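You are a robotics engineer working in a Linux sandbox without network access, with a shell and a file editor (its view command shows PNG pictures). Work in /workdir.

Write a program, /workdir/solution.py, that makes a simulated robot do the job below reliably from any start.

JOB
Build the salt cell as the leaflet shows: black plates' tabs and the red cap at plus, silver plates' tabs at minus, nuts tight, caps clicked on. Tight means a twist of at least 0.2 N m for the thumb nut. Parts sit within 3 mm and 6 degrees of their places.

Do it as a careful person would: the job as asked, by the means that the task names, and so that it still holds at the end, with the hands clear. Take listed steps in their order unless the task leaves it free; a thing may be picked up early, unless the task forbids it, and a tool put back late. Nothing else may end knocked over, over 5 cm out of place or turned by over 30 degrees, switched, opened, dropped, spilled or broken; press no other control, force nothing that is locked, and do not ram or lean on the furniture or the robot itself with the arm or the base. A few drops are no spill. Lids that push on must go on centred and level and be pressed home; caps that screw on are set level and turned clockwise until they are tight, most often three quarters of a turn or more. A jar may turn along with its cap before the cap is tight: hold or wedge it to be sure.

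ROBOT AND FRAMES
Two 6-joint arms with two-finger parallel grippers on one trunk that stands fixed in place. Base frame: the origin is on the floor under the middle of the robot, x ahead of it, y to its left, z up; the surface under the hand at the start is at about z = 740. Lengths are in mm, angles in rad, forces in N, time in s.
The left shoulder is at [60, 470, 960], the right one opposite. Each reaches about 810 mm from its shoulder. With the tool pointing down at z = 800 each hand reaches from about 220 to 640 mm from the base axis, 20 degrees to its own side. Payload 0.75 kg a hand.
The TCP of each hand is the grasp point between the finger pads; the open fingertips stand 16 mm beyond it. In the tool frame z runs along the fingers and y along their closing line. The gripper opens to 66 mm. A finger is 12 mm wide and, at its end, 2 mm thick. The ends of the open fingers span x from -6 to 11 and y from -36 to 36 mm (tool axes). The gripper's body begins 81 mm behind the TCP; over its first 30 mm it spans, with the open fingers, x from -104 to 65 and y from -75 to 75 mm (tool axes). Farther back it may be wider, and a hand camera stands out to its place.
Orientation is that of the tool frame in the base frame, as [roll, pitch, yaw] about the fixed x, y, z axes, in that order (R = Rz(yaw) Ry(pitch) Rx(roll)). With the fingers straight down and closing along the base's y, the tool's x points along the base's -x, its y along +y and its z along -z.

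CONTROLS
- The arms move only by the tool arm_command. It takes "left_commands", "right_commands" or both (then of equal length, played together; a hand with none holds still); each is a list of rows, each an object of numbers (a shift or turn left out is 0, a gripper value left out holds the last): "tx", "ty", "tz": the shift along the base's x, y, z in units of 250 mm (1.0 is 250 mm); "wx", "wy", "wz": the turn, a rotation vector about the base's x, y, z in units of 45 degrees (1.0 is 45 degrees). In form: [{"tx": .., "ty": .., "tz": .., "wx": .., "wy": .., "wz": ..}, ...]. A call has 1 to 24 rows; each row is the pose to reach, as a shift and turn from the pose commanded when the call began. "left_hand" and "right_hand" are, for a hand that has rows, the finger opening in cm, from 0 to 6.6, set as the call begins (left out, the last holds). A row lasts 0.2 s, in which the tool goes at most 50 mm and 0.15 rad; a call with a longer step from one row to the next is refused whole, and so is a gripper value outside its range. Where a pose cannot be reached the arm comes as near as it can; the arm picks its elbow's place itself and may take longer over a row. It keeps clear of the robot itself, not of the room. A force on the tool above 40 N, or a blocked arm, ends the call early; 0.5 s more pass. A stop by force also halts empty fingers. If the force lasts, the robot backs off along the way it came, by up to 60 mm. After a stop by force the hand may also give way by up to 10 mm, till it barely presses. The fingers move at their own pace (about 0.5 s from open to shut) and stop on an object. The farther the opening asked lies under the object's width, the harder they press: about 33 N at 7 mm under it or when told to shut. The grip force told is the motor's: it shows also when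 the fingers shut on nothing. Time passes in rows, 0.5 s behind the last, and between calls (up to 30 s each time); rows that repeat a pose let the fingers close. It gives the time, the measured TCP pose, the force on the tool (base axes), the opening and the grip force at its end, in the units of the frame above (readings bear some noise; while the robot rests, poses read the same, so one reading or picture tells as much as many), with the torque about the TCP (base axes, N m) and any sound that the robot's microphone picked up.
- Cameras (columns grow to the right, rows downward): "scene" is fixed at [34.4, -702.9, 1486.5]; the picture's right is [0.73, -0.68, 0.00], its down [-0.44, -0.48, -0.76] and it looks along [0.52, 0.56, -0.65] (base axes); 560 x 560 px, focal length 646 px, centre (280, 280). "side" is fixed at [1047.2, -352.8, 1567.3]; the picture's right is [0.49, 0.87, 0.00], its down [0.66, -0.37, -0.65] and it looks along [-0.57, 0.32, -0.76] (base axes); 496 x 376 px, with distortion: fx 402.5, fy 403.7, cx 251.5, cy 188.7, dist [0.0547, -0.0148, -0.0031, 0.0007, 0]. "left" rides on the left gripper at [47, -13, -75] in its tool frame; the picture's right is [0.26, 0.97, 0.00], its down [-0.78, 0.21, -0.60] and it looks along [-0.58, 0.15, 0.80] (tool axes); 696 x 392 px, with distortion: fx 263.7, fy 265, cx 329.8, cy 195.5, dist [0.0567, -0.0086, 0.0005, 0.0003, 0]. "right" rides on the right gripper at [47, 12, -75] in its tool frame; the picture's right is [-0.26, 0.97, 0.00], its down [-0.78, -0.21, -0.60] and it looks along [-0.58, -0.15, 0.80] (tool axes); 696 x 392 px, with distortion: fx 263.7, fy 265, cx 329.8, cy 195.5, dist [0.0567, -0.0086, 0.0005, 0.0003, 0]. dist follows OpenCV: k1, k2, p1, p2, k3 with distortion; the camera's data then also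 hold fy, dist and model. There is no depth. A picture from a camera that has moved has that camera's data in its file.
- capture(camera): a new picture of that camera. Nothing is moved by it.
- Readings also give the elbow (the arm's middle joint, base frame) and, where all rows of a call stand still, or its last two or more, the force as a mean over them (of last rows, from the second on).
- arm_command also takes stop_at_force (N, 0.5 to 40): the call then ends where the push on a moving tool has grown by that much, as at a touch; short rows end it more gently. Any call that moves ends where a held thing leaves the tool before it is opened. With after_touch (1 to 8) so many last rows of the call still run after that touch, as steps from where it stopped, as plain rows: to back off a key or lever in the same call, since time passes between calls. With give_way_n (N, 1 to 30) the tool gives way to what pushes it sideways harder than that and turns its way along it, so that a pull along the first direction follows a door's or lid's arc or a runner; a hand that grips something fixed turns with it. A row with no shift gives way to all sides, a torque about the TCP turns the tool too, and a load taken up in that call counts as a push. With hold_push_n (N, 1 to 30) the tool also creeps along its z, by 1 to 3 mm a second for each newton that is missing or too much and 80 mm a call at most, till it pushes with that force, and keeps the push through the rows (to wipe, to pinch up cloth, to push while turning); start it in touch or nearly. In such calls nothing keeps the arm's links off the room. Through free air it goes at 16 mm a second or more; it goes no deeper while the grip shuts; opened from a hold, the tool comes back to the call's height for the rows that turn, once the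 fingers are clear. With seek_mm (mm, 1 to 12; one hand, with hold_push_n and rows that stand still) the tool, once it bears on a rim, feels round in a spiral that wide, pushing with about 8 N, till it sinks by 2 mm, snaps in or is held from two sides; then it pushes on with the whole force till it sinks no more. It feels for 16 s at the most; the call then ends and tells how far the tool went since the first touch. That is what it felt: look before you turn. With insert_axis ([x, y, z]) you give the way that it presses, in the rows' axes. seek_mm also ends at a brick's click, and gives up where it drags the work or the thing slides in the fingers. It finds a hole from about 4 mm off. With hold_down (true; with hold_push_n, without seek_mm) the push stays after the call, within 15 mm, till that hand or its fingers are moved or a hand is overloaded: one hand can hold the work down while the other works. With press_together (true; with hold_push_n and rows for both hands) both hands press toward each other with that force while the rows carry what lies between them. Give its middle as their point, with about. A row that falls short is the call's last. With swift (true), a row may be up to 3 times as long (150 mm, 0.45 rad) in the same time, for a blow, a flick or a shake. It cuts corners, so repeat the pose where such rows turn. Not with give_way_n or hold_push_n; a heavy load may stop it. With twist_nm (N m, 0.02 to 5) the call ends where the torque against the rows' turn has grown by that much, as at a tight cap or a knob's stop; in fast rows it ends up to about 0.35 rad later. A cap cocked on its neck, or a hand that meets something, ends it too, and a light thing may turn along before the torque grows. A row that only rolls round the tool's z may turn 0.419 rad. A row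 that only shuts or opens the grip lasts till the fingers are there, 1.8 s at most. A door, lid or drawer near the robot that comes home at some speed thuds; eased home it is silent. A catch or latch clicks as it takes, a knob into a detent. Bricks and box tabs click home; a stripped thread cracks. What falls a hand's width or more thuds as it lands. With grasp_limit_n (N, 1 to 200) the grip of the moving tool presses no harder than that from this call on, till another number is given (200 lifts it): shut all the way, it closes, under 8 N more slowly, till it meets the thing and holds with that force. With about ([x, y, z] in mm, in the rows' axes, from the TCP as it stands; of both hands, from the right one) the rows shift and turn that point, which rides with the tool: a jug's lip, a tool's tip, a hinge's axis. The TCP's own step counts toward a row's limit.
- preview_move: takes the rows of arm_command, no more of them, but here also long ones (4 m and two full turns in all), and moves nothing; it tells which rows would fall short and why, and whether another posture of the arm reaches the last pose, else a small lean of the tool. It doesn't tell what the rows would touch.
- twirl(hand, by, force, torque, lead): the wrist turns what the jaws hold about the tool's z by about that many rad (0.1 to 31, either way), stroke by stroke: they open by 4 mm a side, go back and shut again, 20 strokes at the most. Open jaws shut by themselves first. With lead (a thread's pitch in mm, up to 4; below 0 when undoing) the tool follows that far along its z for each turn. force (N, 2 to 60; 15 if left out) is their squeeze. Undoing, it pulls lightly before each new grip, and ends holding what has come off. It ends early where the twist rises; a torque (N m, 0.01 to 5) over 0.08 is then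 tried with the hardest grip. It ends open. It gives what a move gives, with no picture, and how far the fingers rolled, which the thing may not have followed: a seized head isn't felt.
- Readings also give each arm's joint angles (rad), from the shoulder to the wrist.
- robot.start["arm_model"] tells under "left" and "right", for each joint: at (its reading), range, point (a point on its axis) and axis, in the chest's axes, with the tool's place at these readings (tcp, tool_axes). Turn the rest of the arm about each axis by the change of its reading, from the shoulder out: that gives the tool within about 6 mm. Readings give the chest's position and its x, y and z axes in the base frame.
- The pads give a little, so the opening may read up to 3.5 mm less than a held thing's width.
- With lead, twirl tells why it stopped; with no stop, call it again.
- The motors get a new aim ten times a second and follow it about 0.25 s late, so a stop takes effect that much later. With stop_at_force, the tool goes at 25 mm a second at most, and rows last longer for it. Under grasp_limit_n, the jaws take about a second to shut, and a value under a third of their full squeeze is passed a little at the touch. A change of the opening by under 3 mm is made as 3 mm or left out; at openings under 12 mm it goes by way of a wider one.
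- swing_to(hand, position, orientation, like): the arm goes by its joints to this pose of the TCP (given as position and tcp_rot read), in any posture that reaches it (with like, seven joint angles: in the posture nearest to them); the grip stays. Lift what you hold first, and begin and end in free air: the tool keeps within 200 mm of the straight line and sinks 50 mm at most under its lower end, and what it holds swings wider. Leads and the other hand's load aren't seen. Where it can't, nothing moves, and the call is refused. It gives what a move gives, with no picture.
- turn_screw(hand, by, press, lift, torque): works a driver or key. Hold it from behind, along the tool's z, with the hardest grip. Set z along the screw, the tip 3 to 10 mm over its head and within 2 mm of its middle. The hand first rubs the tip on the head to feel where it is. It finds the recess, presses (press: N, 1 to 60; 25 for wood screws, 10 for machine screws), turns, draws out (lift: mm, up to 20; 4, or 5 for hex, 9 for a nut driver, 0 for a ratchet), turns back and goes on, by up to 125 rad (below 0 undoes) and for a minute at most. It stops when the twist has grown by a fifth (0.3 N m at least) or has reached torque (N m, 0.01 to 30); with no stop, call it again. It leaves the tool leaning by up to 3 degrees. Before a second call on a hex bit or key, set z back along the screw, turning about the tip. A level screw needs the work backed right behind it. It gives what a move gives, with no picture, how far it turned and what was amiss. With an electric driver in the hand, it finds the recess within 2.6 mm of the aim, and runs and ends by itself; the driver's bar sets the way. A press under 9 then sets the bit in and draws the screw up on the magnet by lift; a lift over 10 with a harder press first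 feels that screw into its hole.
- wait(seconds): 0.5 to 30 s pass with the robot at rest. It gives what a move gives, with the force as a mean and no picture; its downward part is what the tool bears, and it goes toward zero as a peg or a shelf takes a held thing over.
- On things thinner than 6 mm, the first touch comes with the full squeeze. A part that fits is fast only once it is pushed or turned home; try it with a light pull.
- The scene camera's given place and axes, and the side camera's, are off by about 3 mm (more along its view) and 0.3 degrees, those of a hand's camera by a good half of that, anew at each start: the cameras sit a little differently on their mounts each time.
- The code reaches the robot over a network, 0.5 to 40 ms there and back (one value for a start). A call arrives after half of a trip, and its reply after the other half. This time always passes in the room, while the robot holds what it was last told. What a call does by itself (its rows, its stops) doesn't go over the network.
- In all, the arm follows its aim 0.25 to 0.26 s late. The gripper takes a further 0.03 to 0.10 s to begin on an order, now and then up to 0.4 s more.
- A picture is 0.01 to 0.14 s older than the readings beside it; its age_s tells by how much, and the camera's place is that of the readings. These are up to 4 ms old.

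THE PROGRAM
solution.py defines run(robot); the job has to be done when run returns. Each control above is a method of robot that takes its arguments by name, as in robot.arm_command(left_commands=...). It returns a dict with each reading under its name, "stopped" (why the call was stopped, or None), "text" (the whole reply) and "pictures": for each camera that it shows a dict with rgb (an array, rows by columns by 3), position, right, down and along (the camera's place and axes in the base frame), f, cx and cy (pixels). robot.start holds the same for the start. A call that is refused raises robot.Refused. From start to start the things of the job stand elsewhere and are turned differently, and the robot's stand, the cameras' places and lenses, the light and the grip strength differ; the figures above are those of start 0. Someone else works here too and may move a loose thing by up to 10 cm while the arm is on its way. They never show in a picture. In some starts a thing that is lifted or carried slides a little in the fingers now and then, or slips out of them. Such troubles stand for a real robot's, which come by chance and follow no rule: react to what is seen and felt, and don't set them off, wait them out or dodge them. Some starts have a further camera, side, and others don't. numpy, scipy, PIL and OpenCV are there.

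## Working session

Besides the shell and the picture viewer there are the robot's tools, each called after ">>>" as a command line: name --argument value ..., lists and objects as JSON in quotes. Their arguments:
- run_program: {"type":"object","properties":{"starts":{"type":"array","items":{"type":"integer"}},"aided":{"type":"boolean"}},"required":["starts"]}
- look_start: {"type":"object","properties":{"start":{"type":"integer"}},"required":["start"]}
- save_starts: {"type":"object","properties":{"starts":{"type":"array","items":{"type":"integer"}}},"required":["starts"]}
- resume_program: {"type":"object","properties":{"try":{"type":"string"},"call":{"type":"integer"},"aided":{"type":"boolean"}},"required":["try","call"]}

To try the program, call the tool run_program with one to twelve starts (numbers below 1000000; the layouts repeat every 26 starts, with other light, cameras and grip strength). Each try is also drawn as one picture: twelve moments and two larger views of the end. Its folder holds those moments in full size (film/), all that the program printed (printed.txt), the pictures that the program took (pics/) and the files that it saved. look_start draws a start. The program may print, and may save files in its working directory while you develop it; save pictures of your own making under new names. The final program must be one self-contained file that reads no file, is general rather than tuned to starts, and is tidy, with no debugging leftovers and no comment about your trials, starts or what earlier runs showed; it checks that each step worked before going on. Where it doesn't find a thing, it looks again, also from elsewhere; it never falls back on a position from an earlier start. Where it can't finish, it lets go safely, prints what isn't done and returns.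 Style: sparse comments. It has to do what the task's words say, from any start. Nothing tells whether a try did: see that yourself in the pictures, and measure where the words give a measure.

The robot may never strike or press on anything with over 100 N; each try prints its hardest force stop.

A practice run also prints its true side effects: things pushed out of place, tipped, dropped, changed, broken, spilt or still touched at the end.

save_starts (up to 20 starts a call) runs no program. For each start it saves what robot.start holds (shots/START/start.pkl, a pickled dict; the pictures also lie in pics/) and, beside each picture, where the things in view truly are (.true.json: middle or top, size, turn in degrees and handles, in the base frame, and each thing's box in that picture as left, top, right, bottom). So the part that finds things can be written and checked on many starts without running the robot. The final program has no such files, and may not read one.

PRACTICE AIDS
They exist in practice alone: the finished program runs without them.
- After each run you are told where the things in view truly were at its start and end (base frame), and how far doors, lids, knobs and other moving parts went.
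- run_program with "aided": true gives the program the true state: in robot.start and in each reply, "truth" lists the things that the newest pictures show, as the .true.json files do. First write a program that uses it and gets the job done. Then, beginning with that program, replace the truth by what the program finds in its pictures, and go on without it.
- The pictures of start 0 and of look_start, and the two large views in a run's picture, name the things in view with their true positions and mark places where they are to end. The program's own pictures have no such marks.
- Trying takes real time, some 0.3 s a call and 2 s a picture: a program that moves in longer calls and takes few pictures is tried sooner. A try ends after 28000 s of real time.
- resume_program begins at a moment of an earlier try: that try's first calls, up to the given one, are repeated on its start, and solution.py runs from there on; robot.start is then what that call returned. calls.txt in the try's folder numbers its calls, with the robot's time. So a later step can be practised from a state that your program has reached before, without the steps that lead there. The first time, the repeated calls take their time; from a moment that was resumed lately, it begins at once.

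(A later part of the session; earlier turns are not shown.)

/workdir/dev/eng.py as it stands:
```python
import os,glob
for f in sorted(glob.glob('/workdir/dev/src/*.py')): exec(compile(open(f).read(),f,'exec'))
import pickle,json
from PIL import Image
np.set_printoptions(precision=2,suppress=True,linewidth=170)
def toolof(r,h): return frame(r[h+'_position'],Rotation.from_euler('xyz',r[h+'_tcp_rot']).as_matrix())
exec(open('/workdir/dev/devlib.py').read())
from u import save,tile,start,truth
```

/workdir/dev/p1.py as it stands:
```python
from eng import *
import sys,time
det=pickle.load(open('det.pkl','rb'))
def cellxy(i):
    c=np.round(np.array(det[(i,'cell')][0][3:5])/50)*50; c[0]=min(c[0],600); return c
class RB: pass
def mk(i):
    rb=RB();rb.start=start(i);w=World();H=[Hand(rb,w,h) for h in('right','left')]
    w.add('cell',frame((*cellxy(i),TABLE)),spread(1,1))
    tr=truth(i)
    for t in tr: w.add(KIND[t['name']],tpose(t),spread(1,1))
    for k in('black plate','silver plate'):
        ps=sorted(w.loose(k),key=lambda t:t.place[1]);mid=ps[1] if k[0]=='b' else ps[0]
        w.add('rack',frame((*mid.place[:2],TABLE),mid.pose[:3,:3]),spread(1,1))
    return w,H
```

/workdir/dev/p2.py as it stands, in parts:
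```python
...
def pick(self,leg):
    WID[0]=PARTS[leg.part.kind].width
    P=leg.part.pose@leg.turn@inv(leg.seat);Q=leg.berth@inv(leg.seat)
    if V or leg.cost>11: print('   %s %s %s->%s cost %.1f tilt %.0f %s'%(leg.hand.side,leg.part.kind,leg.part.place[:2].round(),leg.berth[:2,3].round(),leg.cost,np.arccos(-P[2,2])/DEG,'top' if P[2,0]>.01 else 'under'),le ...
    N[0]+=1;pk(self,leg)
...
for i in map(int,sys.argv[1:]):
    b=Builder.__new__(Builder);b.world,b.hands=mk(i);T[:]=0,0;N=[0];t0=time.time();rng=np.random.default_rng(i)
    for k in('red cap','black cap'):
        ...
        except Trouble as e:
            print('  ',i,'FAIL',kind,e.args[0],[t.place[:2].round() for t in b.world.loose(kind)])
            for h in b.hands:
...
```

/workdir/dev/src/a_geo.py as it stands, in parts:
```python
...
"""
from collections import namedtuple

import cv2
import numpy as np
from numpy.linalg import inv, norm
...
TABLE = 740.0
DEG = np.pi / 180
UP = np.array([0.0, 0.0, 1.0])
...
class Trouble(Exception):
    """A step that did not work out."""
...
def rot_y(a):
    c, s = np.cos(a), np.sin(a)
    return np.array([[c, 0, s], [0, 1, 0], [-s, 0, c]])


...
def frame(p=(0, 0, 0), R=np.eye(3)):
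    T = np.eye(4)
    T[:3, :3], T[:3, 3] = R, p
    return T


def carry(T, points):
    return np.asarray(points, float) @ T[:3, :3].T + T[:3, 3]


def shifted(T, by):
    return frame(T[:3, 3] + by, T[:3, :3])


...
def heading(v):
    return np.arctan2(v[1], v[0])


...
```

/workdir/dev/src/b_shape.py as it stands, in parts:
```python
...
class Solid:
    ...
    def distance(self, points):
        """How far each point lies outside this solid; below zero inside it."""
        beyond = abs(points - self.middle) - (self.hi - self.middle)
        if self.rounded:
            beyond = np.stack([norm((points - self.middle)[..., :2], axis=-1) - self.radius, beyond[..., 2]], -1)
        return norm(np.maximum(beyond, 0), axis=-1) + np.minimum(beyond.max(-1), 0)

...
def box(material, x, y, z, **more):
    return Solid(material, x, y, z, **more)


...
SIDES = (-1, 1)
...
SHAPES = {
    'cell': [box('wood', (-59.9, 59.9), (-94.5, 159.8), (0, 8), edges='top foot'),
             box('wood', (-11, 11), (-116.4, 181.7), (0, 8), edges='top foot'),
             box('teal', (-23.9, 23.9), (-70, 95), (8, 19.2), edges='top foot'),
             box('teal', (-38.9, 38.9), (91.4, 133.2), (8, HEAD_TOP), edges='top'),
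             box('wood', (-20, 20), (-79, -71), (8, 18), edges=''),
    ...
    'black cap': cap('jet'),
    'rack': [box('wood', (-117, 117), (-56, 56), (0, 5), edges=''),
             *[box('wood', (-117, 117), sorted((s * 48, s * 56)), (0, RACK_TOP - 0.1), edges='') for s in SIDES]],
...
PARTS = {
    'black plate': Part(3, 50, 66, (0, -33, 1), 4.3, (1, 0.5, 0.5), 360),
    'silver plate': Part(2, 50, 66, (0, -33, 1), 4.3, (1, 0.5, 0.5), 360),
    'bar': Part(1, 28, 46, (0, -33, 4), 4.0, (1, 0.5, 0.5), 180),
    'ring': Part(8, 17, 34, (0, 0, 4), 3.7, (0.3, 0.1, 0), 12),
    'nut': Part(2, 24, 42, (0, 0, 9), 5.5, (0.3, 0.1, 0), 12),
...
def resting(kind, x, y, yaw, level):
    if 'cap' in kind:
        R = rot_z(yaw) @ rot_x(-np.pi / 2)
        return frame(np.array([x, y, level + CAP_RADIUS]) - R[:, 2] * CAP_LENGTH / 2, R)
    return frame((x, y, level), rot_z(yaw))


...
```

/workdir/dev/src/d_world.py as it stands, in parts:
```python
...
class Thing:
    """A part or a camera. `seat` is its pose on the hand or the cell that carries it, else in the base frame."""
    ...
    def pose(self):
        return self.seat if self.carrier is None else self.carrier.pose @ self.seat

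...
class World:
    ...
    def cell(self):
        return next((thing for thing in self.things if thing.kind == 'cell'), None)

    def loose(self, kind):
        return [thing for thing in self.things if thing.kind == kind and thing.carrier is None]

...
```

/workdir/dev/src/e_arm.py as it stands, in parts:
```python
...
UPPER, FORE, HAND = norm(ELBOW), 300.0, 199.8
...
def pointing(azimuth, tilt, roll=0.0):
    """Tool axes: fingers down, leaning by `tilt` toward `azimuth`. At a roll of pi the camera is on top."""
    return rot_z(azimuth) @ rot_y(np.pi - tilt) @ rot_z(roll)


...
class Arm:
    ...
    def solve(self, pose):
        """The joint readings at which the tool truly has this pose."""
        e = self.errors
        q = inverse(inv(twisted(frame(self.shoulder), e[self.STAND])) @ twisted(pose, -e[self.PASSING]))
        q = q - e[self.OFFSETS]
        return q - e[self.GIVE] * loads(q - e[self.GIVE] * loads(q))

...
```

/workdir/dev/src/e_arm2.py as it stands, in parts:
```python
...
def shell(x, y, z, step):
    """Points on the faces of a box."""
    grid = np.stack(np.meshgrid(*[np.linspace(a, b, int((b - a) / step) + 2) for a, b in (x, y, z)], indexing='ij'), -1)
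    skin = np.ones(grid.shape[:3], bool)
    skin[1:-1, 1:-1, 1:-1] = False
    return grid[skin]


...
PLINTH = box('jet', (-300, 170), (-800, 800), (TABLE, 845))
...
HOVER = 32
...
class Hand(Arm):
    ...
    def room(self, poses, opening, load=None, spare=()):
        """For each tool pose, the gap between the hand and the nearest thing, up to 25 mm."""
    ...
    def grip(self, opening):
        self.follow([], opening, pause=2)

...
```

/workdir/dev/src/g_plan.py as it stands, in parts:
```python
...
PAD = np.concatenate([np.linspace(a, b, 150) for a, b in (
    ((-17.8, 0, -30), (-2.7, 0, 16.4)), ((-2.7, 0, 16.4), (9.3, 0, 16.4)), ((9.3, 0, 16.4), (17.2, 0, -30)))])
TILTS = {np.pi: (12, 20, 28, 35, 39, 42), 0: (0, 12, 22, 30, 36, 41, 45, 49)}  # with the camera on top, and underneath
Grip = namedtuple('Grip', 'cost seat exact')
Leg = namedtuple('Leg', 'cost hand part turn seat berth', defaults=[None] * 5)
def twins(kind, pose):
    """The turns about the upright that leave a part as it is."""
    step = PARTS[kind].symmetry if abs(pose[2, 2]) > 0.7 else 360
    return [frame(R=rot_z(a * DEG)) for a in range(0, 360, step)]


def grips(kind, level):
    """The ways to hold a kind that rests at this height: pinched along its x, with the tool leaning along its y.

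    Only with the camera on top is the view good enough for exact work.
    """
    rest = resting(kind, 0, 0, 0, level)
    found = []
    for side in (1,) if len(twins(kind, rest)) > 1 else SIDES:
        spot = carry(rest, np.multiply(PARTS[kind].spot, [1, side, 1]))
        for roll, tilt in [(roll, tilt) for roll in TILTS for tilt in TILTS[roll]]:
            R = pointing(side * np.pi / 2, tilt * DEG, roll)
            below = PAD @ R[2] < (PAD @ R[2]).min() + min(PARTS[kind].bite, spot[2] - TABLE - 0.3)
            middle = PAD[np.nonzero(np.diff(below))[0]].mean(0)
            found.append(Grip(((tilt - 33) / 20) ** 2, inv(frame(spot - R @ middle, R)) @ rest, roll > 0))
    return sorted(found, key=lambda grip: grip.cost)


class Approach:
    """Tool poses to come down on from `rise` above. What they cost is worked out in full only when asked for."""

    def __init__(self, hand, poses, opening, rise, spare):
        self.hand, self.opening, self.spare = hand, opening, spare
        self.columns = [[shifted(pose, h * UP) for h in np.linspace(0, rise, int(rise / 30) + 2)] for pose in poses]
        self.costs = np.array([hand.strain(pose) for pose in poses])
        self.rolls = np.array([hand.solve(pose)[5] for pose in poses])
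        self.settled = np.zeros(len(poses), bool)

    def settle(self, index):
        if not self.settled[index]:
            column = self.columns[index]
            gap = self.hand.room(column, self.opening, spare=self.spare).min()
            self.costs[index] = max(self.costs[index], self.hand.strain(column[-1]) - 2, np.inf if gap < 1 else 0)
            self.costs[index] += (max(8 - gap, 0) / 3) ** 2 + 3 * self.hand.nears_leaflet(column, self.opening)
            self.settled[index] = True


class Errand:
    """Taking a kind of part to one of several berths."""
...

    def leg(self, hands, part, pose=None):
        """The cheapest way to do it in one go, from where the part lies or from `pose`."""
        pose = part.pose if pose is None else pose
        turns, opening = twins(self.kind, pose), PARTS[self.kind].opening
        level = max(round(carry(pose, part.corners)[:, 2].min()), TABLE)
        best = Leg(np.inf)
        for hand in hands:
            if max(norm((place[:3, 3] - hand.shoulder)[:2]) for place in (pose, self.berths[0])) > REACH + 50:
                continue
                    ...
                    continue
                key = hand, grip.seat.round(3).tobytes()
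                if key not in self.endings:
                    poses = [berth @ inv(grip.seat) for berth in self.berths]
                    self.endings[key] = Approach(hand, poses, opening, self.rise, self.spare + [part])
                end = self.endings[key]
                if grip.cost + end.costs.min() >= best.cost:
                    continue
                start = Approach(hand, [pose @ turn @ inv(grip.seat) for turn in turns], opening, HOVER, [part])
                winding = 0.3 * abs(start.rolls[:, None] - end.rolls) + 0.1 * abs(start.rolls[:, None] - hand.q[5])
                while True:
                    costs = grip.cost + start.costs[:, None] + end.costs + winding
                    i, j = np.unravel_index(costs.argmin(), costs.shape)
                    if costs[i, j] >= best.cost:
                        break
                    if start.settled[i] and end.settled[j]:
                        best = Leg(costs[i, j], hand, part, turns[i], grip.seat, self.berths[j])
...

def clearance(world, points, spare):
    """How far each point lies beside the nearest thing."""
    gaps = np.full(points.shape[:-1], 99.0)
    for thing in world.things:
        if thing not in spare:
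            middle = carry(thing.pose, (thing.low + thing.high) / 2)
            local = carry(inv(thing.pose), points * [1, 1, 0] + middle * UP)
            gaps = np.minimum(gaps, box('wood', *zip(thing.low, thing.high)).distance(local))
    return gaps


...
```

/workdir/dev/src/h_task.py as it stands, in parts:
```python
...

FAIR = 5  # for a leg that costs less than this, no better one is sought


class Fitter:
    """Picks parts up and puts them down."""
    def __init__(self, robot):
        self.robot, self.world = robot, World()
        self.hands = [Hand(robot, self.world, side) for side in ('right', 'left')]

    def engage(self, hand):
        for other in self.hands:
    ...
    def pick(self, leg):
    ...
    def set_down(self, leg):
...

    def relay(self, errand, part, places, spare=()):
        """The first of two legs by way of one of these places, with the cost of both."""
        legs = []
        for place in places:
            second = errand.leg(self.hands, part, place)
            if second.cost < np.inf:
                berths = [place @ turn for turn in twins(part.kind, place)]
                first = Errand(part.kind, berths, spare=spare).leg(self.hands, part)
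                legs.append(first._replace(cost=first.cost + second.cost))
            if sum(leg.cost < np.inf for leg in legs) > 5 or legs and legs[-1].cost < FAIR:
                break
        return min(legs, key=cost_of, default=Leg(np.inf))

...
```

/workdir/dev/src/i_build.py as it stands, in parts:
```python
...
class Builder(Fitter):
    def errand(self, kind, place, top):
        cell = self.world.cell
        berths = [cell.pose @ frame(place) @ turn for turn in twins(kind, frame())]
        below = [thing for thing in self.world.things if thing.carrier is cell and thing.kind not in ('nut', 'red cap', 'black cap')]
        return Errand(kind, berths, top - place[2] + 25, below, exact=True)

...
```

```bash
cd /workdir/dev; python - <<'E'
p='/workdir/dev/src/g_plan.py';s=open(p).read()
a=s.index("def grips");b=s.index("class Approach")
s=s[:a]+'''@cache
def grips(kind, level):
    """The ways to hold a kind that rests at this height: pinched along its x, with the tool leaning along its y.

    Only with the camera on top is the view good enough for exact work. A long part reaches farther when it is held
    near its end, and a plate also when the tool cants to one side.
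    """
    facts, rest = PARTS[kind], resting(kind, 0, 0, 0, level)
    sides = (1,) if len(twins(kind, rest)) > 1 else SIDES
    ends = (1, 1.5) if facts.spot[1] else (1,)
    found = []
    for side, end, roll in product(sides, ends, TILTS):
        spot = carry(rest, np.multiply(facts.spot, [1, side * end, 1]))
        for tilt, cant in product(TILTS[roll], (0, -4.5, 4.5)):
            if cant and not ('plate' in kind and roll and tilt > 35 and level > TABLE):
                continue
            R = rot_y(cant * DEG) @ pointing(side * np.pi / 2, tilt * DEG, roll)
            bite = min(facts.bite + abs(R[2, 1]) * facts.width / 2, spot[2] - TABLE - 0.3)
            middle = PAD[np.nonzero(np.diff(PAD @ R[2] < (PAD @ R[2]).min() + bite))[0]].mean(0)
            cost = ((tilt - 33) / 20) ** 2 + 2 * (end - 1) + 2 * bool(cant)
            found.append(Grip(cost, inv(frame(spot - R @ middle, R)) @ rest, roll > 0))
    return sorted(found, key=cost_of)


def cost_of(choice):
    return choice.cost


'''+s[b:]
s=s.replace("def leg(self, hands, part, pose=None):","def leg(self, hands, part, pose=None, spare=()):").replace("opening, HOVER, [part])","opening, HOVER, [part, *spare])")
a=s.index("def clearance")
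s=s[:a]+'''def clearance(things, points):
    """How far each point lies beside the nearest of these things."""
    gaps = np.full(np.shape(points)[:-1], 99.0)
    for thing in things:
        middle = carry(thing.pose, (thing.low + thing.high) / 2)
        local = carry(inv(thing.pose), np.multiply(points, [1, 1, 0]) + middle * UP)
        gaps = np.minimum(gaps, box('wood', *zip(thing.low, thing.high)).distance(local))
    return gaps


def free_places(hands, part, obstacles, movable=()):
    """Some well spread poses for a part on the table within these hands' reach, the most promising first."""
    turns = twins(part.kind, resting(part.kind, 0, 0, 0, TABLE))
    poses = np.array([resting(part.kind, x, y, yaw * DEG, TABLE) for x in range(270, 520, 20)
                      for y in range(-560, 400, 20) for yaw in range(0, 360 // len(turns), 15)])
    seat = next(grip.seat for grip in grips(part.kind, TABLE + 10) if grip.exact)
    wrists = np.array([carry(turn @ inv(seat), -HAND * UP) for turn in turns])
    wrists = wrists @ poses[:, :3, :3].transpose(0, 2, 1) + poses[:, None, :3, 3]
    costs = norm(poses[:, :3, 3] - part.place, axis=1) / 500
    for hand in hands:
        stretch = np.maximum(abs(norm(wrists - hand.shoulder, axis=-1) - 390) - 100, 0) / 40
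        costs += (stretch ** 2 + (np.maximum(PLINTH.hi[0] + 50 - wrists[..., 0], 0) / 12) ** 2).min(1)
    poses, costs = poses[costs < 25], costs[costs < 25]
    rim = shell(*zip(part.low, part.high), 16) @ poses[:, :3, :3].transpose(0, 2, 1) + poses[:, None, :3, 3]
    gaps = clearance(obstacles, rim).min(1)
    costs += np.where(gaps < 10, np.inf, (np.maximum(45 - gaps, 0) / 22) ** 2)
    costs += [len(in_the_way(pose, movable)) for pose in poses]
    places = []
    while len(places) < 30 and (costs < np.inf).any():
        places.append(poses[costs.argmin()])
        costs[norm((poses - places[-1])[:, :3, [0, 3]] * [90, 1], axis=(1, 2)) < 38] = np.inf
    return places


def in_the_way(site, parts):
    """The parts that lie where a plate is to be passed on, or where the hand comes down behind it."""
    return [part for part in parts
            if SHAPES['site'][0].distance((part.place - site[:3, 3]) @ site[:3, :3] * [1, 1, 0]) < part.high[0] + 3]
'''
open(p,'w').write(s)
p='/workdir/dev/src/a_geo.py';s=open(p).read()
s=s.replace("from collections import namedtuple\n","from collections import namedtuple\nfrom functools import cache\nfrom itertools import product\n");open(p,'w').write(s)
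p='/workdir/dev/src/b_shape.py';s=open(p).read()
s=s.replace("    'rack': [","    'site': [box('wood', (-42, 42), (-200, 95), (-1, 1), edges='')],\n    'rack': [");open(p,'w').write(s)
p='/workdir/dev/src/h_task.py';s=open(p).read()
a=s.index("    def relay(self")
s=s[:a]+'''    def shift(self, part, place, spare=()):
        berths = [place @ turn for turn in twins(part.kind, place)]
        leg = Errand(part.kind, berths, spare=spare).leg(self.hands, part)
        if leg.cost < np.inf:
            self.pick(leg)
            self.set_down(leg)
        return leg.cost < np.inf

    def obstacles(self, *but):
        return [thing for thing in self.world.things + self.site if thing not in but]

    def clear_away(self, part):
        """Moves a part to a free place nearby."""
        hand = min(self.hands, key=lambda hand: norm(part.place - hand.shoulder))
        if not any(self.shift(part, place) for place in free_places([hand], part, self.obstacles(part))[:8]):
            raise Trouble(f'a {part.kind} is in the way')

    def relay(self, errand, part):
        """The best place to set a part down on its way. A plate, hard to pinch on the table, is laid on the bar."""
        small = [thing for kind in SMALL for thing in self.world.loose(kind)] * ('plate' in part.kind)
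        spare = small + self.world.loose('bar') * ('plate' in part.kind)
        if 'plate' in part.kind:
            bar = spare[-1]
            places = [bar.pose @ turn for turn in twins('bar', bar.pose) if bar.place[2] < TABLE + 5]
            places += free_places(self.hands, part, self.obstacles(*spare, *self.site), small)
            places = [shifted(place, bar.high * UP) for place in places]
        else:
            ends = part.place, errand.berths[0][:3, 3]
            hands = {min(self.hands, key=lambda hand: norm(end - hand.shoulder)) for end in ends}
            places = free_places(hands, part, self.obstacles(part))
        found = []
        for place in places:
            cost = errand.leg(self.hands, part, place, spare).cost + len(in_the_way(place, small))
            if cost < np.inf:
                berths = [place @ turn for turn in twins(part.kind, place)]
                cost += Errand(part.kind, berths, spare=spare).leg(self.hands, part).cost
            if cost < np.inf:
                found.append(Relay(cost + 4 * ('plate' in part.kind and not self.bar_under(place)), part, place))
                if len(found) > 7 or found[-1].cost < FAIR:
                    break
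        return min(found, key=cost_of, default=Relay(np.inf))

    def bar_under(self, place):
        bar, = self.world.loose('bar')
        return norm(bar.place + bar.high * UP - place[:3, 3]) < 8 and abs(bar.pose[:3, 0] @ place[:3, 0]) > 0.99

    def pass_on(self, part, place):
        bar = self.world.loose('bar') * ('plate' in part.kind)
        if bar:
            self.site = [Thing('site', place)]
            for other in in_the_way(place, [thing for kind in SMALL for thing in self.world.loose(kind)]):
                self.clear_away(other)
            if not self.bar_under(place) and not self.shift(bar[0], shifted(place, -bar[0].high * UP)):
                raise Trouble('the bar cannot be laid under the plate')
            place = shifted(place, (bar[0].place - place[:3, 3]) * [1, 1, 0])
        if not self.shift(part, place, bar):
            raise Trouble(f'the {part.kind} cannot be passed on')

    def fetch(self, errand):
        """Gets a part into a grip that suits the errand, by way of the table if need be."""
        for number in range(3):
            parts = sorted(self.world.loose(errand.kind), key=lambda part: norm(part.place - self.hands[0].shoulder))
            direct, relay = Leg(np.inf), Relay(np.inf)
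            for part in parts:
                if direct.cost > FAIR:
                    direct = min(direct, errand.leg(self.hands, part), key=cost_of)
            for part in parts:
                if direct.cost > FAIR and relay.cost == np.inf:
                    relay = self.relay(errand, part)
            if direct.cost < relay.cost + 2 + 5 * number:
                self.pick(direct)
                return direct
            if relay.cost == np.inf:
                break
            self.pass_on(relay.part, relay.place)
        raise Trouble(f'no way was found to take a {errand.kind}')
'''
s=s.replace("is sought\n","is sought\nSMALL = ('ring', 'nut', 'red cap', 'black cap')\nRelay = namedtuple('Relay', 'cost part place', defaults=[None] * 2)\n")
s=s.replace("for side in ('right', 'left')]\n","for side in ('right', 'left')]\n        self.site = []  # the room that is kept free around the bar while plates are passed on\n")
open(p,'w').write(s)
p='/workdir/dev/p2.py';s=open(p).read()
s=s.replace("T[:]=0,0;","T[:]=0,0;b.site=[];").replace("[t.place[:2].round() for t in b.world.loose(kind)]","*[t.place[:2].round() for t in b.world.loose(kind)]").replace("leg.cost>11","leg.cost>9")
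open(p,'w').write(s)
E
cat > pall.sh <<'E'
python p2.py 0 1 2 3 4 5 6 7 8 9 10 11 12 > o0.txt 2>&1 &  python p2.py 13 14 15 16 17 18 19 20 21 22 23 24 25 > o22.txt 2>&1; wait; cat o0.txt o22.txt | cut -c1-150
E
export OMP_NUM_THREADS=1 OPENBLAS_NUM_THREADS=1; sh pall.sh
```

```text
   0 FAIL black plate no way was found to take a black plate [648. 281.] [624. 204.] [601. 128.]
   0 FAIL black plate no way was found to take a black plate [648. 281.] [624. 204.] [601. 128.]
0 robot s 506 looks 104 picks 24 cpu 14
   left black plate [601. 364.]->[ 290. -100.] cost 14.3 tilt 0 under [ 0.85 -0.    1.25  2.46] [ 0.73  0.    1.3  -0.15] t 19
   right black plate [ 290. -100.]->[600. -50.] cost 11.6 tilt 42 top [1.99 1.19 0.79 0.63] [0.74 0.78 0.98 1.61] t 41
   1 FAIL black plate no way was found to take a black plate [641. 294.] [682. 225.]
   1 FAIL black plate no way was found to take a black plate [641. 294.] [682. 225.]
   right bar [ 290. -100.]->[600. -50.] cost 9.3 tilt 42 top [1.94 1.08 0.86 0.74] [0.7  0.75 1.13 1.71] t 387
1 robot s 497 looks 98 picks 22 cpu 20
   left black plate [553. 250.]->[290. -80.] cost 11.6 tilt 0 under [ 0.9  -0.    1.23  2.86] [ 0.92  0.    1.21 -0.13] t 34
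2 robot s 601 looks 117 picks 27 cpu 13
   left black plate [483. 117.]->[330. -60.] cost 9.5 tilt 0 under [ 0.85 -0.    1.25  2.45] [ 0.92  0.    1.21 -0.33] t 50
3 robot s 588 looks 120 picks 28 cpu 11
   4 FAIL black plate no way was found to take a black plate [616. 291.] [614. 211.] [613. 131.]
   4 FAIL black plate no way was found to take a black plate [616. 291.] [614. 211.] [613. 131.]
   4 FAIL black plate no way was found to take a black plate [616. 291.] [614. 211.] [613. 131.]
4 robot s 378 looks 84 picks 18 cpu 16
5 robot s 594 looks 117 picks 27 cpu 10
   6 FAIL black plate no way was found to take a black plate [677. 329.] [646. 255.] [615. 181.]
6 robot s 611 looks 115 picks 27 cpu 19
   7 FAIL black plate no way was found to take a black plate [579. 225.] [587. 146.] [596.  66.]
   7 FAIL black plate no way was found to take a black plate [579. 225.] [587. 146.] [596.  66.]
7 robot s 455 looks 98 picks 22 cpu 16
   8 FAIL black plate no way was found to take a black plate [651. 306.] [636. 227.] [620. 149.]
   8 FAIL black plate no way was found to take a black plate [651. 306.] [636. 227.] [620. 149.]
   8 FAIL black plate no way was found to take a black plate [651. 306.] [636. 227.] [620. 149.]
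8 robot s 404 looks 87 picks 19 cpu 15
   left black plate [589. 349.]->[270. -80.] cost 13.9 tilt 0 under [ 0.87  0.    1.24 -2.96] [ 0.99 -0.    1.17  0.11] t 19
9 robot s 604 looks 120 picks 28 cpu 17
   left black plate [551. 208.]->[ 310. -100.] cost 20.9 tilt 0 under [ 0.76 -0.    1.3   2.58] [ 0.62  0.    1.36 -0.12] t 33
   right black plate [ 310. -100.]->[600. -50.] cost 11.4 tilt 42 top [1.92 1.14 0.82 0.67] [0.74 0.78 0.97 1.61] t 61
   right black plate [ 310. -100.]->[600. -50.] cost 11.0 tilt 39 top [ 0.95 -0.44  1.64 -0.77] [0.8  0.71 1.   1.65] t 248
   right black plate [ 310. -100.]->[600. -50.] cost 10.5 tilt 42 top [ 1.   -0.48  1.64 -0.76] [0.75 0.75 1.02 1.66] t 476
   left red cap [485.  -4.]->[621.  71.] cost 10.3 tilt 28 top [ 0.72 -0.5   1.11 -1.77] [ 1.17  1.54  0.59 -1.9 ] t 559
10 robot s 609 looks 117 picks 27 cpu 20
   left black plate [548. 237.]->[350. -60.] cost 12.6 tilt 0 under [ 0.9  -0.    1.23  2.77] [ 0.8   0.    1.27 -0.57] t 63
11 robot s 577 looks 117 picks 27 cpu 12
   12 FAIL black plate no way was found to take a black plate [603. 293.] [618. 214.] [632. 135.]
   right silver plate [ 515. -292.]->[600. -50.] cost 16.8 tilt 42 top [ 2.15 -2.03  0.44 -0.71] [0.75 0.77 0.98 1.62] t 47
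   12 FAIL black plate no way was found to take a black plate [603. 293.] [618. 214.] [632. 135.]
   right black plate [ 310. -140.]->[600. -50.] cost 10.1 tilt 39 top [ 1.31 -0.47  1.45 -0.72] [0.72 0.68 1.04 1.73] t 348
12 robot s 480 looks 98 picks 22 cpu 19
   left black plate [588. 272.]->[370. -40.] cost 20.5 tilt 0 under [ 0.62 -0.    1.37  2.8 ] [ 0.83  0.    1.25 -0.8 ] t 80
13 robot s 660 looks 123 picks 29 cpu 13
   left black plate [554. 202.]->[310. -80.] cost 20.6 tilt 0 under [ 0.64 -0.    1.36  2.85] [ 0.84  0.    1.24 -0.1 ] t 20
14 robot s 535 looks 108 picks 24 cpu 11
   15 FAIL black plate no way was found to take a black plate [610. 292.] [593. 214.] [576. 136.]
   15 FAIL black plate no way was found to take a black plate [610. 292.] [593. 214.] [576. 136.]
   15 FAIL black plate no way was found to take a black plate [610. 292.] [593. 214.] [576. 136.]
15 robot s 384 looks 87 picks 19 cpu 17
   16 FAIL black plate no way was found to take a black plate [581. 323.] [595. 244.] [609. 166.]
   right bar [ 310. -160.]->[600. -50.] cost 9.0 tilt 42 top [1.99 0.99 0.92 0.66] [0.7  0.75 1.13 1.71] t 450
16 robot s 598 looks 112 picks 26 cpu 21
   left black plate [599. 297.]->[ 270. -100.] cost 19.9 tilt 0 under [ 0.61 -0.    1.37  2.66] [ 0.81 -0.    1.26  0.1 ] t 20
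   left black plate [630. 140.]->[ 270. -100.] cost 10.6 tilt 22 under [ 0.77  0.33  1.03 -0.98] [ 1.4  -0.08  0.56  0.17] t 187
17 robot s 568 looks 111 picks 25 cpu 13
   18 FAIL black plate no way was found to take a black plate [634. 341.] [615. 263.] [597. 185.]
   18 FAIL black plate no way was found to take a black plate [634. 341.] [615. 263.] [597. 185.]
   18 FAIL black plate no way was found to take a black plate [634. 341.] [615. 263.] [597. 185.]
18 robot s 371 looks 84 picks 18 cpu 14
   19 FAIL black plate no way was found to take a black plate [687. 351.] [665. 274.] [643. 197.]
   19 FAIL black plate no way was found to take a black plate [687. 351.] [665. 274.] [643. 197.]
   19 FAIL black plate no way was found to take a black plate [687. 351.] [665. 274.] [643. 197.]
   right bar [330. -80.]->[600. -50.] cost 9.1 tilt 42 top [1.5  0.8  1.14 0.87] [0.7  0.75 1.13 1.71] t 339
19 robot s 466 looks 93 picks 21 cpu 18
   left black plate [533. 207.]->[ 290. -100.] cost 13.0 tilt 0 under [ 0.93 -0.    1.21  2.53] [ 0.72  0.    1.31 -0.15] t 38
20 robot s 589 looks 117 picks 27 cpu 13
   21 FAIL black plate no way was found to take a black plate [589. 255.] [587. 175.] [585.  95.]
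   21 FAIL black plate no way was found to take a black plate [589. 255.] [587. 175.] [585.  95.]
21 robot s 517 looks 104 picks 24 cpu 14
   22 FAIL black plate no way was found to take a black plate [615.  80.]
22 robot s 516 looks 106 picks 24 cpu 15
23 robot s 587 looks 117 picks 27 cpu 14
   24 FAIL black plate no way was found to take a black plate [637. 275.] [610. 200.] [582. 125.]
   24 FAIL black plate no way was found to take a black plate [637. 275.] [610. 200.] [582. 125.]
   24 FAIL black plate no way was found to take a black plate [637. 275.] [610. 200.] [582. 125.]
24 robot s 421 looks 90 picks 20 cpu 15
   left black plate [566. 267.]->[370. -40.] cost 13.4 tilt 0 under [ 0.85 -0.    1.25  2.81] [ 0.83  0.    1.25 -0.8 ] t 64
   left ring [696. 147.]->[390.  40.] cost 12.5 tilt 45 under [ 0.82 -0.52  0.44  0.7 ] [ 1.43 -1.04  0.93  2.04] t 409
25 robot s 658 looks 120 picks 28 cpu 13
```

```bash
cd /workdir/dev; cat > p7.py <<'E'
exec(open('p1.py').read())
b=Builder.__new__(Builder);b.world,b.hands=mk(int(sys.argv[1]));b.site=[];w=b.world;L=b.hands[1]
for pl in w.loose('black plate'):
  print(pl.place)
  for g in grips('black plate',754):
    P=pl.pose@inv(g.seat);A=Approach(L,[P],66,HOVER,[pl]);c=A.costs[0];A.settle(0)
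    if c<np.inf and g.cost<2.5 and abs(P[2,1])<.01: print('  %.0f'%(np.arccos(-P[2,2])/DEG),g.exact,inv(g.seat)[1,3].round(),L.solve(P),'%.1f %.1f'%(c,A.costs[0]),L.room(A.columns[0],66,spare=[pl]))
small=[t for k in SMALL for t in w.loose(k)];bar=w.loose('bar')
for p in free_places(b.hands,pl,b.obstacles(*small,*bar),small)[:12]:
    p=shifted(p,8*UP);print(p[:2,3],round(heading(p[:3,1])/DEG),len(in_the_way(p,small)),b.errand('black plate',(0,0,28),90).leg(b.hands,pl,p,small+bar).cost,[Errand('black plate',[p],spare=small+bar).leg(b.hands,q).cost for q in w.loose('black plate')])
E
python p7.py 0
```

```text
[647.58 281.19 754.  ]
  30 False -35.0 [-0.31  0.77  1.5   0.03  0.35 -0.04] 5.1 5.3 [ 6.83 20.06 25.  ]
  36 False -36.0 [-0.32  0.75  1.59  0.06  0.18 -0.08] 16.3 16.5 [ 6.9 20.9 25. ]
  22 False -35.0 [-0.31  0.81  1.35  0.01  0.59 -0.03] 0.0 0.2 [ 6.72 18.63 25.  ]
  30 False -52.0 [-0.32  0.73  1.58  0.03  0.31 -0.05] 7.4 inf [-2.07 13.93 25.  ]
  12 False -32.0 [-0.31  0.91  1.11  0.    0.9  -0.02] 0.2 0.5 [ 6.4  17.78 25.  ]
  22 False -51.0 [-0.31  0.77  1.45  0.01  0.54 -0.03] 0.1 inf [-2.18 13.82 25.  ]
  12 False -49.0 [-0.31  0.86  1.23  0.    0.85 -0.02] 0.0 inf [-2.5 13.5 25. ]
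[623.58 204.19 754.  ]
  35 True -40.0 [-0.49  0.77  1.56  0.47  0.24  2.52] 11.5 11.8 [ 6.24 19.6  25.  ]
  30 False -35.0 [-0.48  0.79  1.45  0.24  0.39 -0.38] 3.5 3.6 [ 6.83 19.74 25.  ]
  36 False -36.0 [-0.49  0.77  1.55  0.5   0.23 -0.64] 12.0 12.1 [ 6.9  20.57 25.  ]
  28 True -40.0 [-0.48  0.79  1.45  0.21  0.43  2.79] 3.9 4.2 [ 6.24 18.9  25.  ]
  39 True -40.0 [-0.49  0.76  1.61  0.9   0.16  2.1 ] 17.9 18.2 [ 6.21 19.78 25.  ]
  22 False -35.0 [-0.47  0.84  1.31  0.11  0.62 -0.25] 0.0 0.2 [ 6.72 18.34 25.  ]
  45 False -37.0 [-0.5   0.76  1.66  1.96  0.15 -2.1 ] 18.2 inf [ 7.01 20.92 25.  ]
  20 True -40.0 [-0.47  0.84  1.3   0.1   0.66  2.9 ] 4.0 4.4 [ 6.27 17.51 25.  ]
  49 False -38.0 [-0.5   0.77  1.7   2.41  0.23 -2.56] 13.1 13.5 [ 7.03 20.84 25.  ]
  35 True -57.0 [-0.49  0.73  1.64  0.59  0.21  2.4 ] 14.0 inf [-1.59 13.34 25.  ]
  30 False -52.0 [-0.49  0.75  1.54  0.28  0.35 -0.43] 5.3 inf [-2.07 13.93 25.  ]
  36 False -52.0 [-0.49  0.73  1.63  0.62  0.2  -0.77] 14.5 inf [-1.42 14.   25.  ]
  28 True -57.0 [-0.49  0.75  1.54  0.24  0.39  2.75] 4.8 inf [-2.66 13.34 25.  ]
  12 True -38.0 [-0.46  0.92  1.11  0.04  0.91  2.95] 5.8 6.1 [ 6.17 17.1  25.  ]
  12 False -32.0 [-0.46  0.94  1.06  0.04  0.93 -0.18] 0.5 0.8 [ 6.4 17.5 25. ]
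  22 False -51.0 [-0.48  0.79  1.4   0.12  0.57 -0.27] 0.0 inf [-2.18 13.82 25.  ]
  45 False -54.0 [-0.51  0.73  1.74  2.17  0.18 -2.32] 16.3 inf [ 0.01 14.11 25.  ]
  20 True -56.0 [-0.48  0.79  1.4   0.11  0.61  2.89] 3.6 inf [-2.63 13.37 25.  ]
  49 False -54.0 [-0.51  0.73  1.78  2.5   0.27 -2.66] 11.3 inf [ 0.44 14.15 25.  ]
  12 True -55.0 [-0.47  0.86  1.22  0.05  0.85  2.94] 5.3 inf [-2.28 13.27 25.  ]
  12 False -49.0 [-0.46  0.88  1.18  0.05  0.87 -0.19] 0.0 inf [-2.5 13.5 25. ]
[600.58 128.19 754.  ]
  35 True -40.0 [-0.65  0.82  1.44  0.6   0.36  2.28] 5.0 5.3 [ 6.24 19.73 25.  ]
  30 False -35.0 [-0.63  0.85  1.33  0.36  0.49 -0.61] 0.8 1.0 [ 6.83 19.9  25.  ]
  36 False -36.0 [-0.65  0.82  1.43  0.62  0.35 -0.88] 5.2 5.4 [ 6.9  20.74 25.  ]
  28 True -40.0 [-0.63  0.85  1.33  0.32  0.52  2.57] 0.3 0.7 [ 6.24 19.06 25.  ]
  39 True -40.0 [-0.66  0.82  1.49  0.89  0.29  1.99] 8.5 8.9 [ 6.21 19.92 25.  ]
  41 False -37.0 [-0.66  0.81  1.5   1.03  0.27 -1.28] 9.4 9.5 [ 6.95 20.96 25.  ]
  42 True -41.0 [-0.66  0.81  1.53  1.19  0.26  1.69] 10.3 10.7 [ 6.02 19.89 25.  ]
  22 False -35.0 [-0.62  0.9   1.18  0.18  0.71 -0.44] 0.0 0.2 [ 6.72 18.49 25.  ]
  45 False -37.0 [-0.66  0.81  1.55  1.46  0.26 -1.72] 10.3 10.4 [ 7.01 21.06 25.  ]
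  20 True -40.0 [-0.62  0.9   1.17  0.16  0.74  2.72] 0.7 1.0 [ 6.27 17.66 25.  ]
  49 False -38.0 [-0.67  0.82  1.59  1.86  0.29 -2.12] 8.3 8.4 [ 7.03 20.94 25.  ]
  35 True -57.0 [-0.66  0.78  1.52  0.69  0.33  2.18] 6.5 inf [-1.37 13.34 25.  ]
  30 False -52.0 [-0.64  0.8   1.42  0.4   0.45 -0.67] 1.7 inf [-2.07 13.93 25.  ]
  36 False -52.0 [-0.66  0.78  1.52  0.72  0.32 -0.99] 6.7 inf [-1.2 14.  25. ]
  28 True -57.0 [-0.64  0.81  1.42  0.35  0.48  2.52] 1.0 inf [-2.66 13.34 25.  ]
  39 True -57.0 [-0.67  0.78  1.58  1.03  0.27  1.84] 9.6 inf [-0.41 13.31 25.  ]
  12 True -38.0 [-0.6   0.99  0.95  0.07  0.99  2.8 ] 3.3 3.7 [ 6.17 17.24 25.  ]
  12 False -32.0 [-0.6   1.02  0.9   0.07  1.02 -0.33] 2.2 2.5 [ 6.4  17.64 25.  ]
  41 False -53.0 [-0.67  0.78  1.58  1.17  0.26 -1.45] 10.1 inf [-0.41 14.05 25.  ]
  42 True -57.0 [-0.67  0.78  1.61  1.35  0.26  1.51] 10.5 inf [-0.29 13.33 25.  ]
  22 False -51.0 [-0.63  0.85  1.28  0.2   0.66 -0.47] 0.0 inf [-2.18 13.82 25.  ]
  45 False -54.0 [-0.68  0.78  1.63  1.61  0.27 -1.89] 9.9 inf [ 0.23 14.11 25.  ]
  20 True -56.0 [-0.63  0.85  1.27  0.17  0.69  2.69] 0.4 inf [-2.63 13.37 25.  ]
  49 False -54.0 [-0.69  0.78  1.67  1.97  0.32 -2.25] 7.0 inf [ 0.44 14.16 25.  ]
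  12 True -55.0 [-0.61  0.93  1.08  0.08  0.93  2.79] 1.9 inf [-2.51 13.27 25.  ]
  12 False -49.0 [-0.61  0.95  1.04  0.08  0.95 -0.35] 0.6 inf [-2.5 13.5 25. ]
[370.  40.] -165 0 inf [np.float64(3.54990310693885), np.float64(3.8727911250908758), np.float64(5.669323058871916)]
[330. 100.] -135 0 inf [np.float64(1.155429104937762), np.float64(1.2008596570539924), np.float64(1.2533197033330097)]
[390.   0.] 180 0 inf [np.float64(22.33455213131766), np.float64(26.15001566059564), inf]
[270. 140.] -105 0 inf [np.float64(2.352557597010604), np.float64(2.3979881491268342), np.float64(2.1652232070615556)]
[310. 140.] -105 0 inf [np.float64(1.2300957604534353), np.float64(1.2755263125696656), np.float64(1.3279863588486829)]
[370. -40.] 165 1 5.462358325247494 [inf, inf, inf]
[270. 180.] -105 0 inf [np.float64(2.442193280997639), np.float64(2.4876238331138696), np.float64(2.010811968439779)]
[370.  80.] -150 1 inf [np.float64(1.191956894590658), np.float64(1.2373874467068884), np.float64(1.2898474929859056)]
[ 270. -120.] 105 0 0.2976251273308636 [inf, inf, inf]
[370. 140.] -135 0 inf [np.float64(1.1813597526785322), np.float64(1.2267903047947626), np.float64(1.2792503510737798)]
[ 270. -160.] 105 1 0.3382138119555967 [inf, inf, inf]
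[ 310. -120.] 120 1 0.24454054849761642 [inf, inf, inf]
```

```bash
cd /workdir/dev; python - <<'E'
p='/workdir/dev/src/g_plan.py';s=open(p).read()
s=s.replace("sides = (1,) if len(twins(kind, rest)) > 1 else SIDES","sides = (1,) if len(twins(kind, rest)) > 1 else (-1, 1) if 'cap' in kind else (1, -1)")
a=s.index("    seat = next(grip");b=s.index("    poses, costs = poses[costs < 25]")
s=s[:a]+'''    costs = norm(poses[:, :3, 3] - part.place, axis=1) / 500
    for hand, tilt in zip(hands, (39, 20)):
        seat = next(grip.seat for grip in grips(part.kind, TABLE + 10) if grip.tilt == tilt)
        wrists = np.array([carry(turn @ inv(seat), -HAND * UP) for turn in turns])
        wrists = wrists @ poses[:, :3, :3].transpose(0, 2, 1) + poses[:, None, :3, 3]
        stretch = np.maximum(abs(norm(wrists - hand.shoulder, axis=-1) - 400) - 110, 0) / 35
        costs += (stretch ** 2 + (np.maximum(PLINTH.hi[0] + 40 - wrists[..., 0], 0) / 12) ** 2).min(1)
'''+s[b:]
s=s.replace("'cost seat exact'","'cost seat tilt exact'").replace("@ rest, roll > 0))","@ rest, tilt, roll > 0))")
s=s.replace('''within these hands' reach, the most promising first."""''','''within these hands' reach, the most promising first.

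    The first hand is the one that takes the part from there.
    """''')
open(p,'w').write(s)
p='/workdir/dev/src/h_task.py';s=open(p).read()
s=s.replace("""            ends = part.place, errand.berths[0][:3, 3]
            hands = {min(self.hands, key=lambda hand: norm(end - hand.shoulder)) for end in ends}
            places = free_places(hands, part, self.obstacles(part))""","""            hands = [self.nearest(errand.berths[0][:3, 3]), self.nearest(part.place)]
            places = free_places(hands, part, self.obstacles(part))""")
s=s.replace("""        hand = min(self.hands, key=lambda hand: norm(part.place - hand.shoulder))
        if not any(self.shift(part, place) for place in free_places([hand], part, self.obstacles(part))[:8]):""","""        places = free_places([self.nearest(part.place)], part, self.obstacles(part))
        if not any(self.shift(part, place) for place in places[:8]):""")
s=s.replace("    def obstacles(","    def nearest(self, spot):\n        return min(self.hands, key=lambda hand: norm(spot - hand.shoulder))\n\n    def obstacles(")
open(p,'w').write(s)
E
sed -i '1i export OMP_NUM_THREADS=1 OPENBLAS_NUM_THREADS=1' pall.sh;  sh pall.sh
```

```text
0 robot s 599 looks 120 picks 28 cpu 10
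   right black plate [370.  60.]->[600. -50.] cost 15.9 tilt 39 top [ 1.46 -1.03  0.56 -1.64] [0.71 0.7  0.99 1.68] t 78
   right silver plate [ 330. -140.]->[600. -50.] cost 9.0 tilt 42 top [ 1.16 -0.5   1.55 -0.75] [0.82 0.79 0.97 1.57] t 196
   right bar [ 330. -140.]->[600. -50.] cost 9.0 tilt 42 top [1.87 0.96 0.95 0.74] [0.7  0.75 1.13 1.71] t 554
1 robot s 653 looks 123 picks 29 cpu 20
2 robot s 580 looks 114 picks 26 cpu 13
3 robot s 566 looks 114 picks 26 cpu 11
4 robot s 547 looks 111 picks 25 cpu 10
5 robot s 554 looks 111 picks 25 cpu 9
   right black plate [390.  40.]->[600. -50.] cost 12.3 tilt 42 top [ 1.36 -1.02  0.76 -1.45] [0.74 0.78 0.97 1.61] t 38
   right silver plate [390.  40.]->[600. -50.] cost 10.7 tilt 42 top [ 1.36 -1.02  0.76 -1.45] [0.75 0.77 0.98 1.62] t 144
   right black plate [390.  40.]->[600. -50.] cost 10.0 tilt 42 top [ 1.36 -1.02  0.76 -1.45] [0.75 0.77 1.   1.63] t 242
   right silver plate [390.  40.]->[600. -50.] cost 9.6 tilt 42 top [ 1.36 -1.02  0.76 -1.45] [0.75 0.76 1.01 1.65] t 384
   right black plate [390.  40.]->[600. -50.] cost 9.4 tilt 42 top [ 1.36 -1.02  0.76 -1.45] [0.75 0.75 1.02 1.66] t 524
   right bar [ 350. -100.]->[600. -50.] cost 9.1 tilt 42 top [1.17 0.63 1.42 0.82] [0.7  0.75 1.13 1.71] t 580
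6 robot s 716 looks 126 picks 30 cpu 23
7 robot s 579 looks 117 picks 27 cpu 12
8 robot s 564 looks 111 picks 25 cpu 9
9 robot s 573 looks 114 picks 26 cpu 15
   right black plate [350. -80.]->[600. -50.] cost 13.1 tilt 42 top [ 1.04 -0.61  1.5  -0.95] [0.74 0.78 0.97 1.61] t 53
   right black plate [350. -80.]->[600. -50.] cost 10.8 tilt 42 top [ 1.04 -0.61  1.5  -0.95] [0.75 0.77 1.   1.63] t 261
   right black plate [350. -80.]->[600. -50.] cost 10.0 tilt 42 top [ 1.04 -0.61  1.5  -0.95] [0.75 0.75 1.02 1.66] t 488
10 robot s 641 looks 123 picks 29 cpu 20
   left red cap [476. -51.]->[440. -83.] cost 9.6 tilt 36 under [ 1.15  0.25  0.41 -0.36] [ 0.81  0.63  0.86 -1.19] t 424
11 robot s 499 looks 105 picks 23 cpu 10
   right black plate [270. 160.]->[600. -50.] cost 11.4 tilt 42 top [1.26 0.98 0.52 1.58] [0.74 0.78 0.97 1.61] t 47
   right silver plate [ 515. -292.]->[600. -50.] cost 16.8 tilt 42 top [ 2.15 -2.03  0.44 -0.71] [0.75 0.77 0.98 1.62] t 118
   right silver plate [ 520. -372.]->[600. -50.] cost 17.8 tilt 42 top [ 2.27 -2.5   0.42 -0.43] [0.76 0.76 1.01 1.65] t 310
   12 FAIL black plate no way was found to take a black plate [632. 135.]
   right bar [270. 160.]->[600. -50.] cost 11.2 tilt 39 top [1.25 0.88 0.61 1.71] [0.65 0.68 1.16 1.77] t 420
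12 robot s 535 looks 103 picks 23 cpu 29
13 robot s 609 looks 114 picks 26 cpu 10
14 robot s 529 looks 108 picks 24 cpu 10
15 robot s 619 looks 120 picks 28 cpu 12
   right black plate [ 270. -140.]->[600. -50.] cost 13.0 tilt 42 top [ 1.03 -0.22  1.75 -0.41] [0.74 0.78 0.98 1.61] t 39
   right black plate [ 270. -140.]->[600. -50.] cost 10.6 tilt 39 top [ 0.97 -0.2   1.75 -0.41] [0.8  0.71 1.   1.65] t 235
   right black plate [ 270. -140.]->[600. -50.] cost 9.9 tilt 42 top [ 1.03 -0.22  1.75 -0.41] [0.75 0.75 1.02 1.66] t 468
   right bar [ 270. -140.]->[600. -50.] cost 9.2 tilt 42 top [2.46 1.94 0.64 0.28] [0.7  0.75 1.13 1.71] t 496
16 robot s 648 looks 120 picks 28 cpu 23
17 robot s 565 looks 111 picks 25 cpu 9
18 robot s 550 looks 108 picks 24 cpu 8
   right black plate [270. 160.]->[600. -50.] cost 11.7 tilt 42 top [1.26 0.98 0.52 1.59] [0.74 0.78 0.98 1.61] t 51
19 robot s 635 looks 117 picks 27 cpu 18
20 robot s 612 looks 114 picks 26 cpu 11
21 robot s 609 looks 120 picks 28 cpu 11
   22 FAIL black plate no way was found to take a black plate [615.  80.]
22 robot s 478 looks 100 picks 22 cpu 15
23 robot s 563 looks 111 picks 25 cpu 14
24 robot s 596 looks 114 picks 26 cpu 10
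   left ring [696. 147.]->[430.  20.] cost 12.4 tilt 45 under [ 0.82 -0.52  0.44  0.7 ] [ 1.35 -1.08  0.81  1.88] t 367
25 robot s 600 looks 111 picks 25 cpu 11
```

```bash
cd /workdir/dev; cat > p8.py <<'E'
exec(open('p1.py').read())
for i in (12,22):
  w,H=mk(i);L=H[1];pl=min(w.loose('black plate'),key=lambda t:t.place[1]);print(i,pl.place,w.cell.place,heading(pl.pose[:3,1])/DEG)
  for g in grips('black plate',754):
    P=pl.pose@inv(g.seat);A=Approach(L,[P],66,HOVER,[pl]);c=A.costs[0];A.settle(0)
    if L.solve(P)[2]>.3 and L.solve(P)[4]>.2 and inv(g.seat)[1,3]<0: print('  %.0f'%g.tilt,g.exact,inv(g.seat)[1,3].round(),L.solve(P),'%.1f %.1f'%(c,A.costs[0]),L.room(A.columns[0],66,spare=[pl]))
E
python p8.py | cut -c1-120 | awk 'NR<14 || /^22/ || NR>36' | head -50
```

```text
12 [632.27 135.11 754.  ] [600. -50. 740.] 9.999999999999991
  35 True -40.0 [-0.71  1.02  1.02  0.67  0.8   1.85] 0.8 inf [-12.69  -7.73  -0.36]
  30 False -35.0 [-0.68  1.05  0.91  0.51  0.88 -1.13] 2.3 inf [-13.07  -5.48   1.79]
  36 False -36.0 [-0.71  1.02  1.01  0.69  0.8  -1.3 ] 0.9 inf [-13.19  -5.73   1.49]
  28 True -40.0 [-0.68  1.05  0.91  0.47  0.9   2.04] 2.4 inf [-11.95  -6.13   0.68]
  39 True -40.0 [-0.73  1.01  1.07  0.8   0.76  1.73] 0.4 inf [-14.21  -8.98  -1.2 ]
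  41 False -37.0 [-0.73  1.01  1.08  0.85  0.76 -1.46] 0.4 inf [-14.84  -7.1   -0.35]
  42 True -41.0 [-0.74  1.01  1.11  0.9   0.74  1.63] 0.2 inf [-15.96  -9.34  -1.21]
  22 False -35.0 [-0.65  1.12  0.74  0.32  1.05 -0.95] 6.8 inf [-9.86 -2.86  2.34]
  45 False -37.0 [-0.75  1.01  1.12  0.99  0.74 -1.59] 0.2 inf [-13.48  -8.6   -0.88]
  20 True -40.0 [-0.65  1.12  0.73  0.29  1.07  2.21] 7.1 inf [-10.69  -4.18   1.41]
  49 False -38.0 [-0.76  1.01  1.16  1.13  0.74 -1.73] 0.1 inf [-15.37  -9.1   -0.93]
  35 True -57.0 [-0.74  0.98  1.1   0.7   0.78  1.79] 0.2 inf [-7.76 -6.63 -1.51]
22 [615.04  79.57 754.  ] [ 550. -200.  740.] 24.00000000000001
  49 False -54.0 [-0.91  1.38  0.4   0.88  1.26 -1.57] inf inf [ 0.29 14.13 25.  ]
  39 True -40.0 [-0.84  1.3   0.49  0.69  1.15  1.63] inf inf [ 1.5  15.43 25.  ]
  42 True -40.0 [-0.85  1.3   0.51  0.76  1.13  1.57] inf inf [ 1.51 15.41 25.  ]
  39 True -57.0 [-0.87  1.26  0.58  0.71  1.13  1.57] inf inf [-3.1  8.6 24.6]
  42 True -56.0 [-0.88  1.26  0.6   0.77  1.12  1.52] inf inf [-3.9   8.61 24.61]
```

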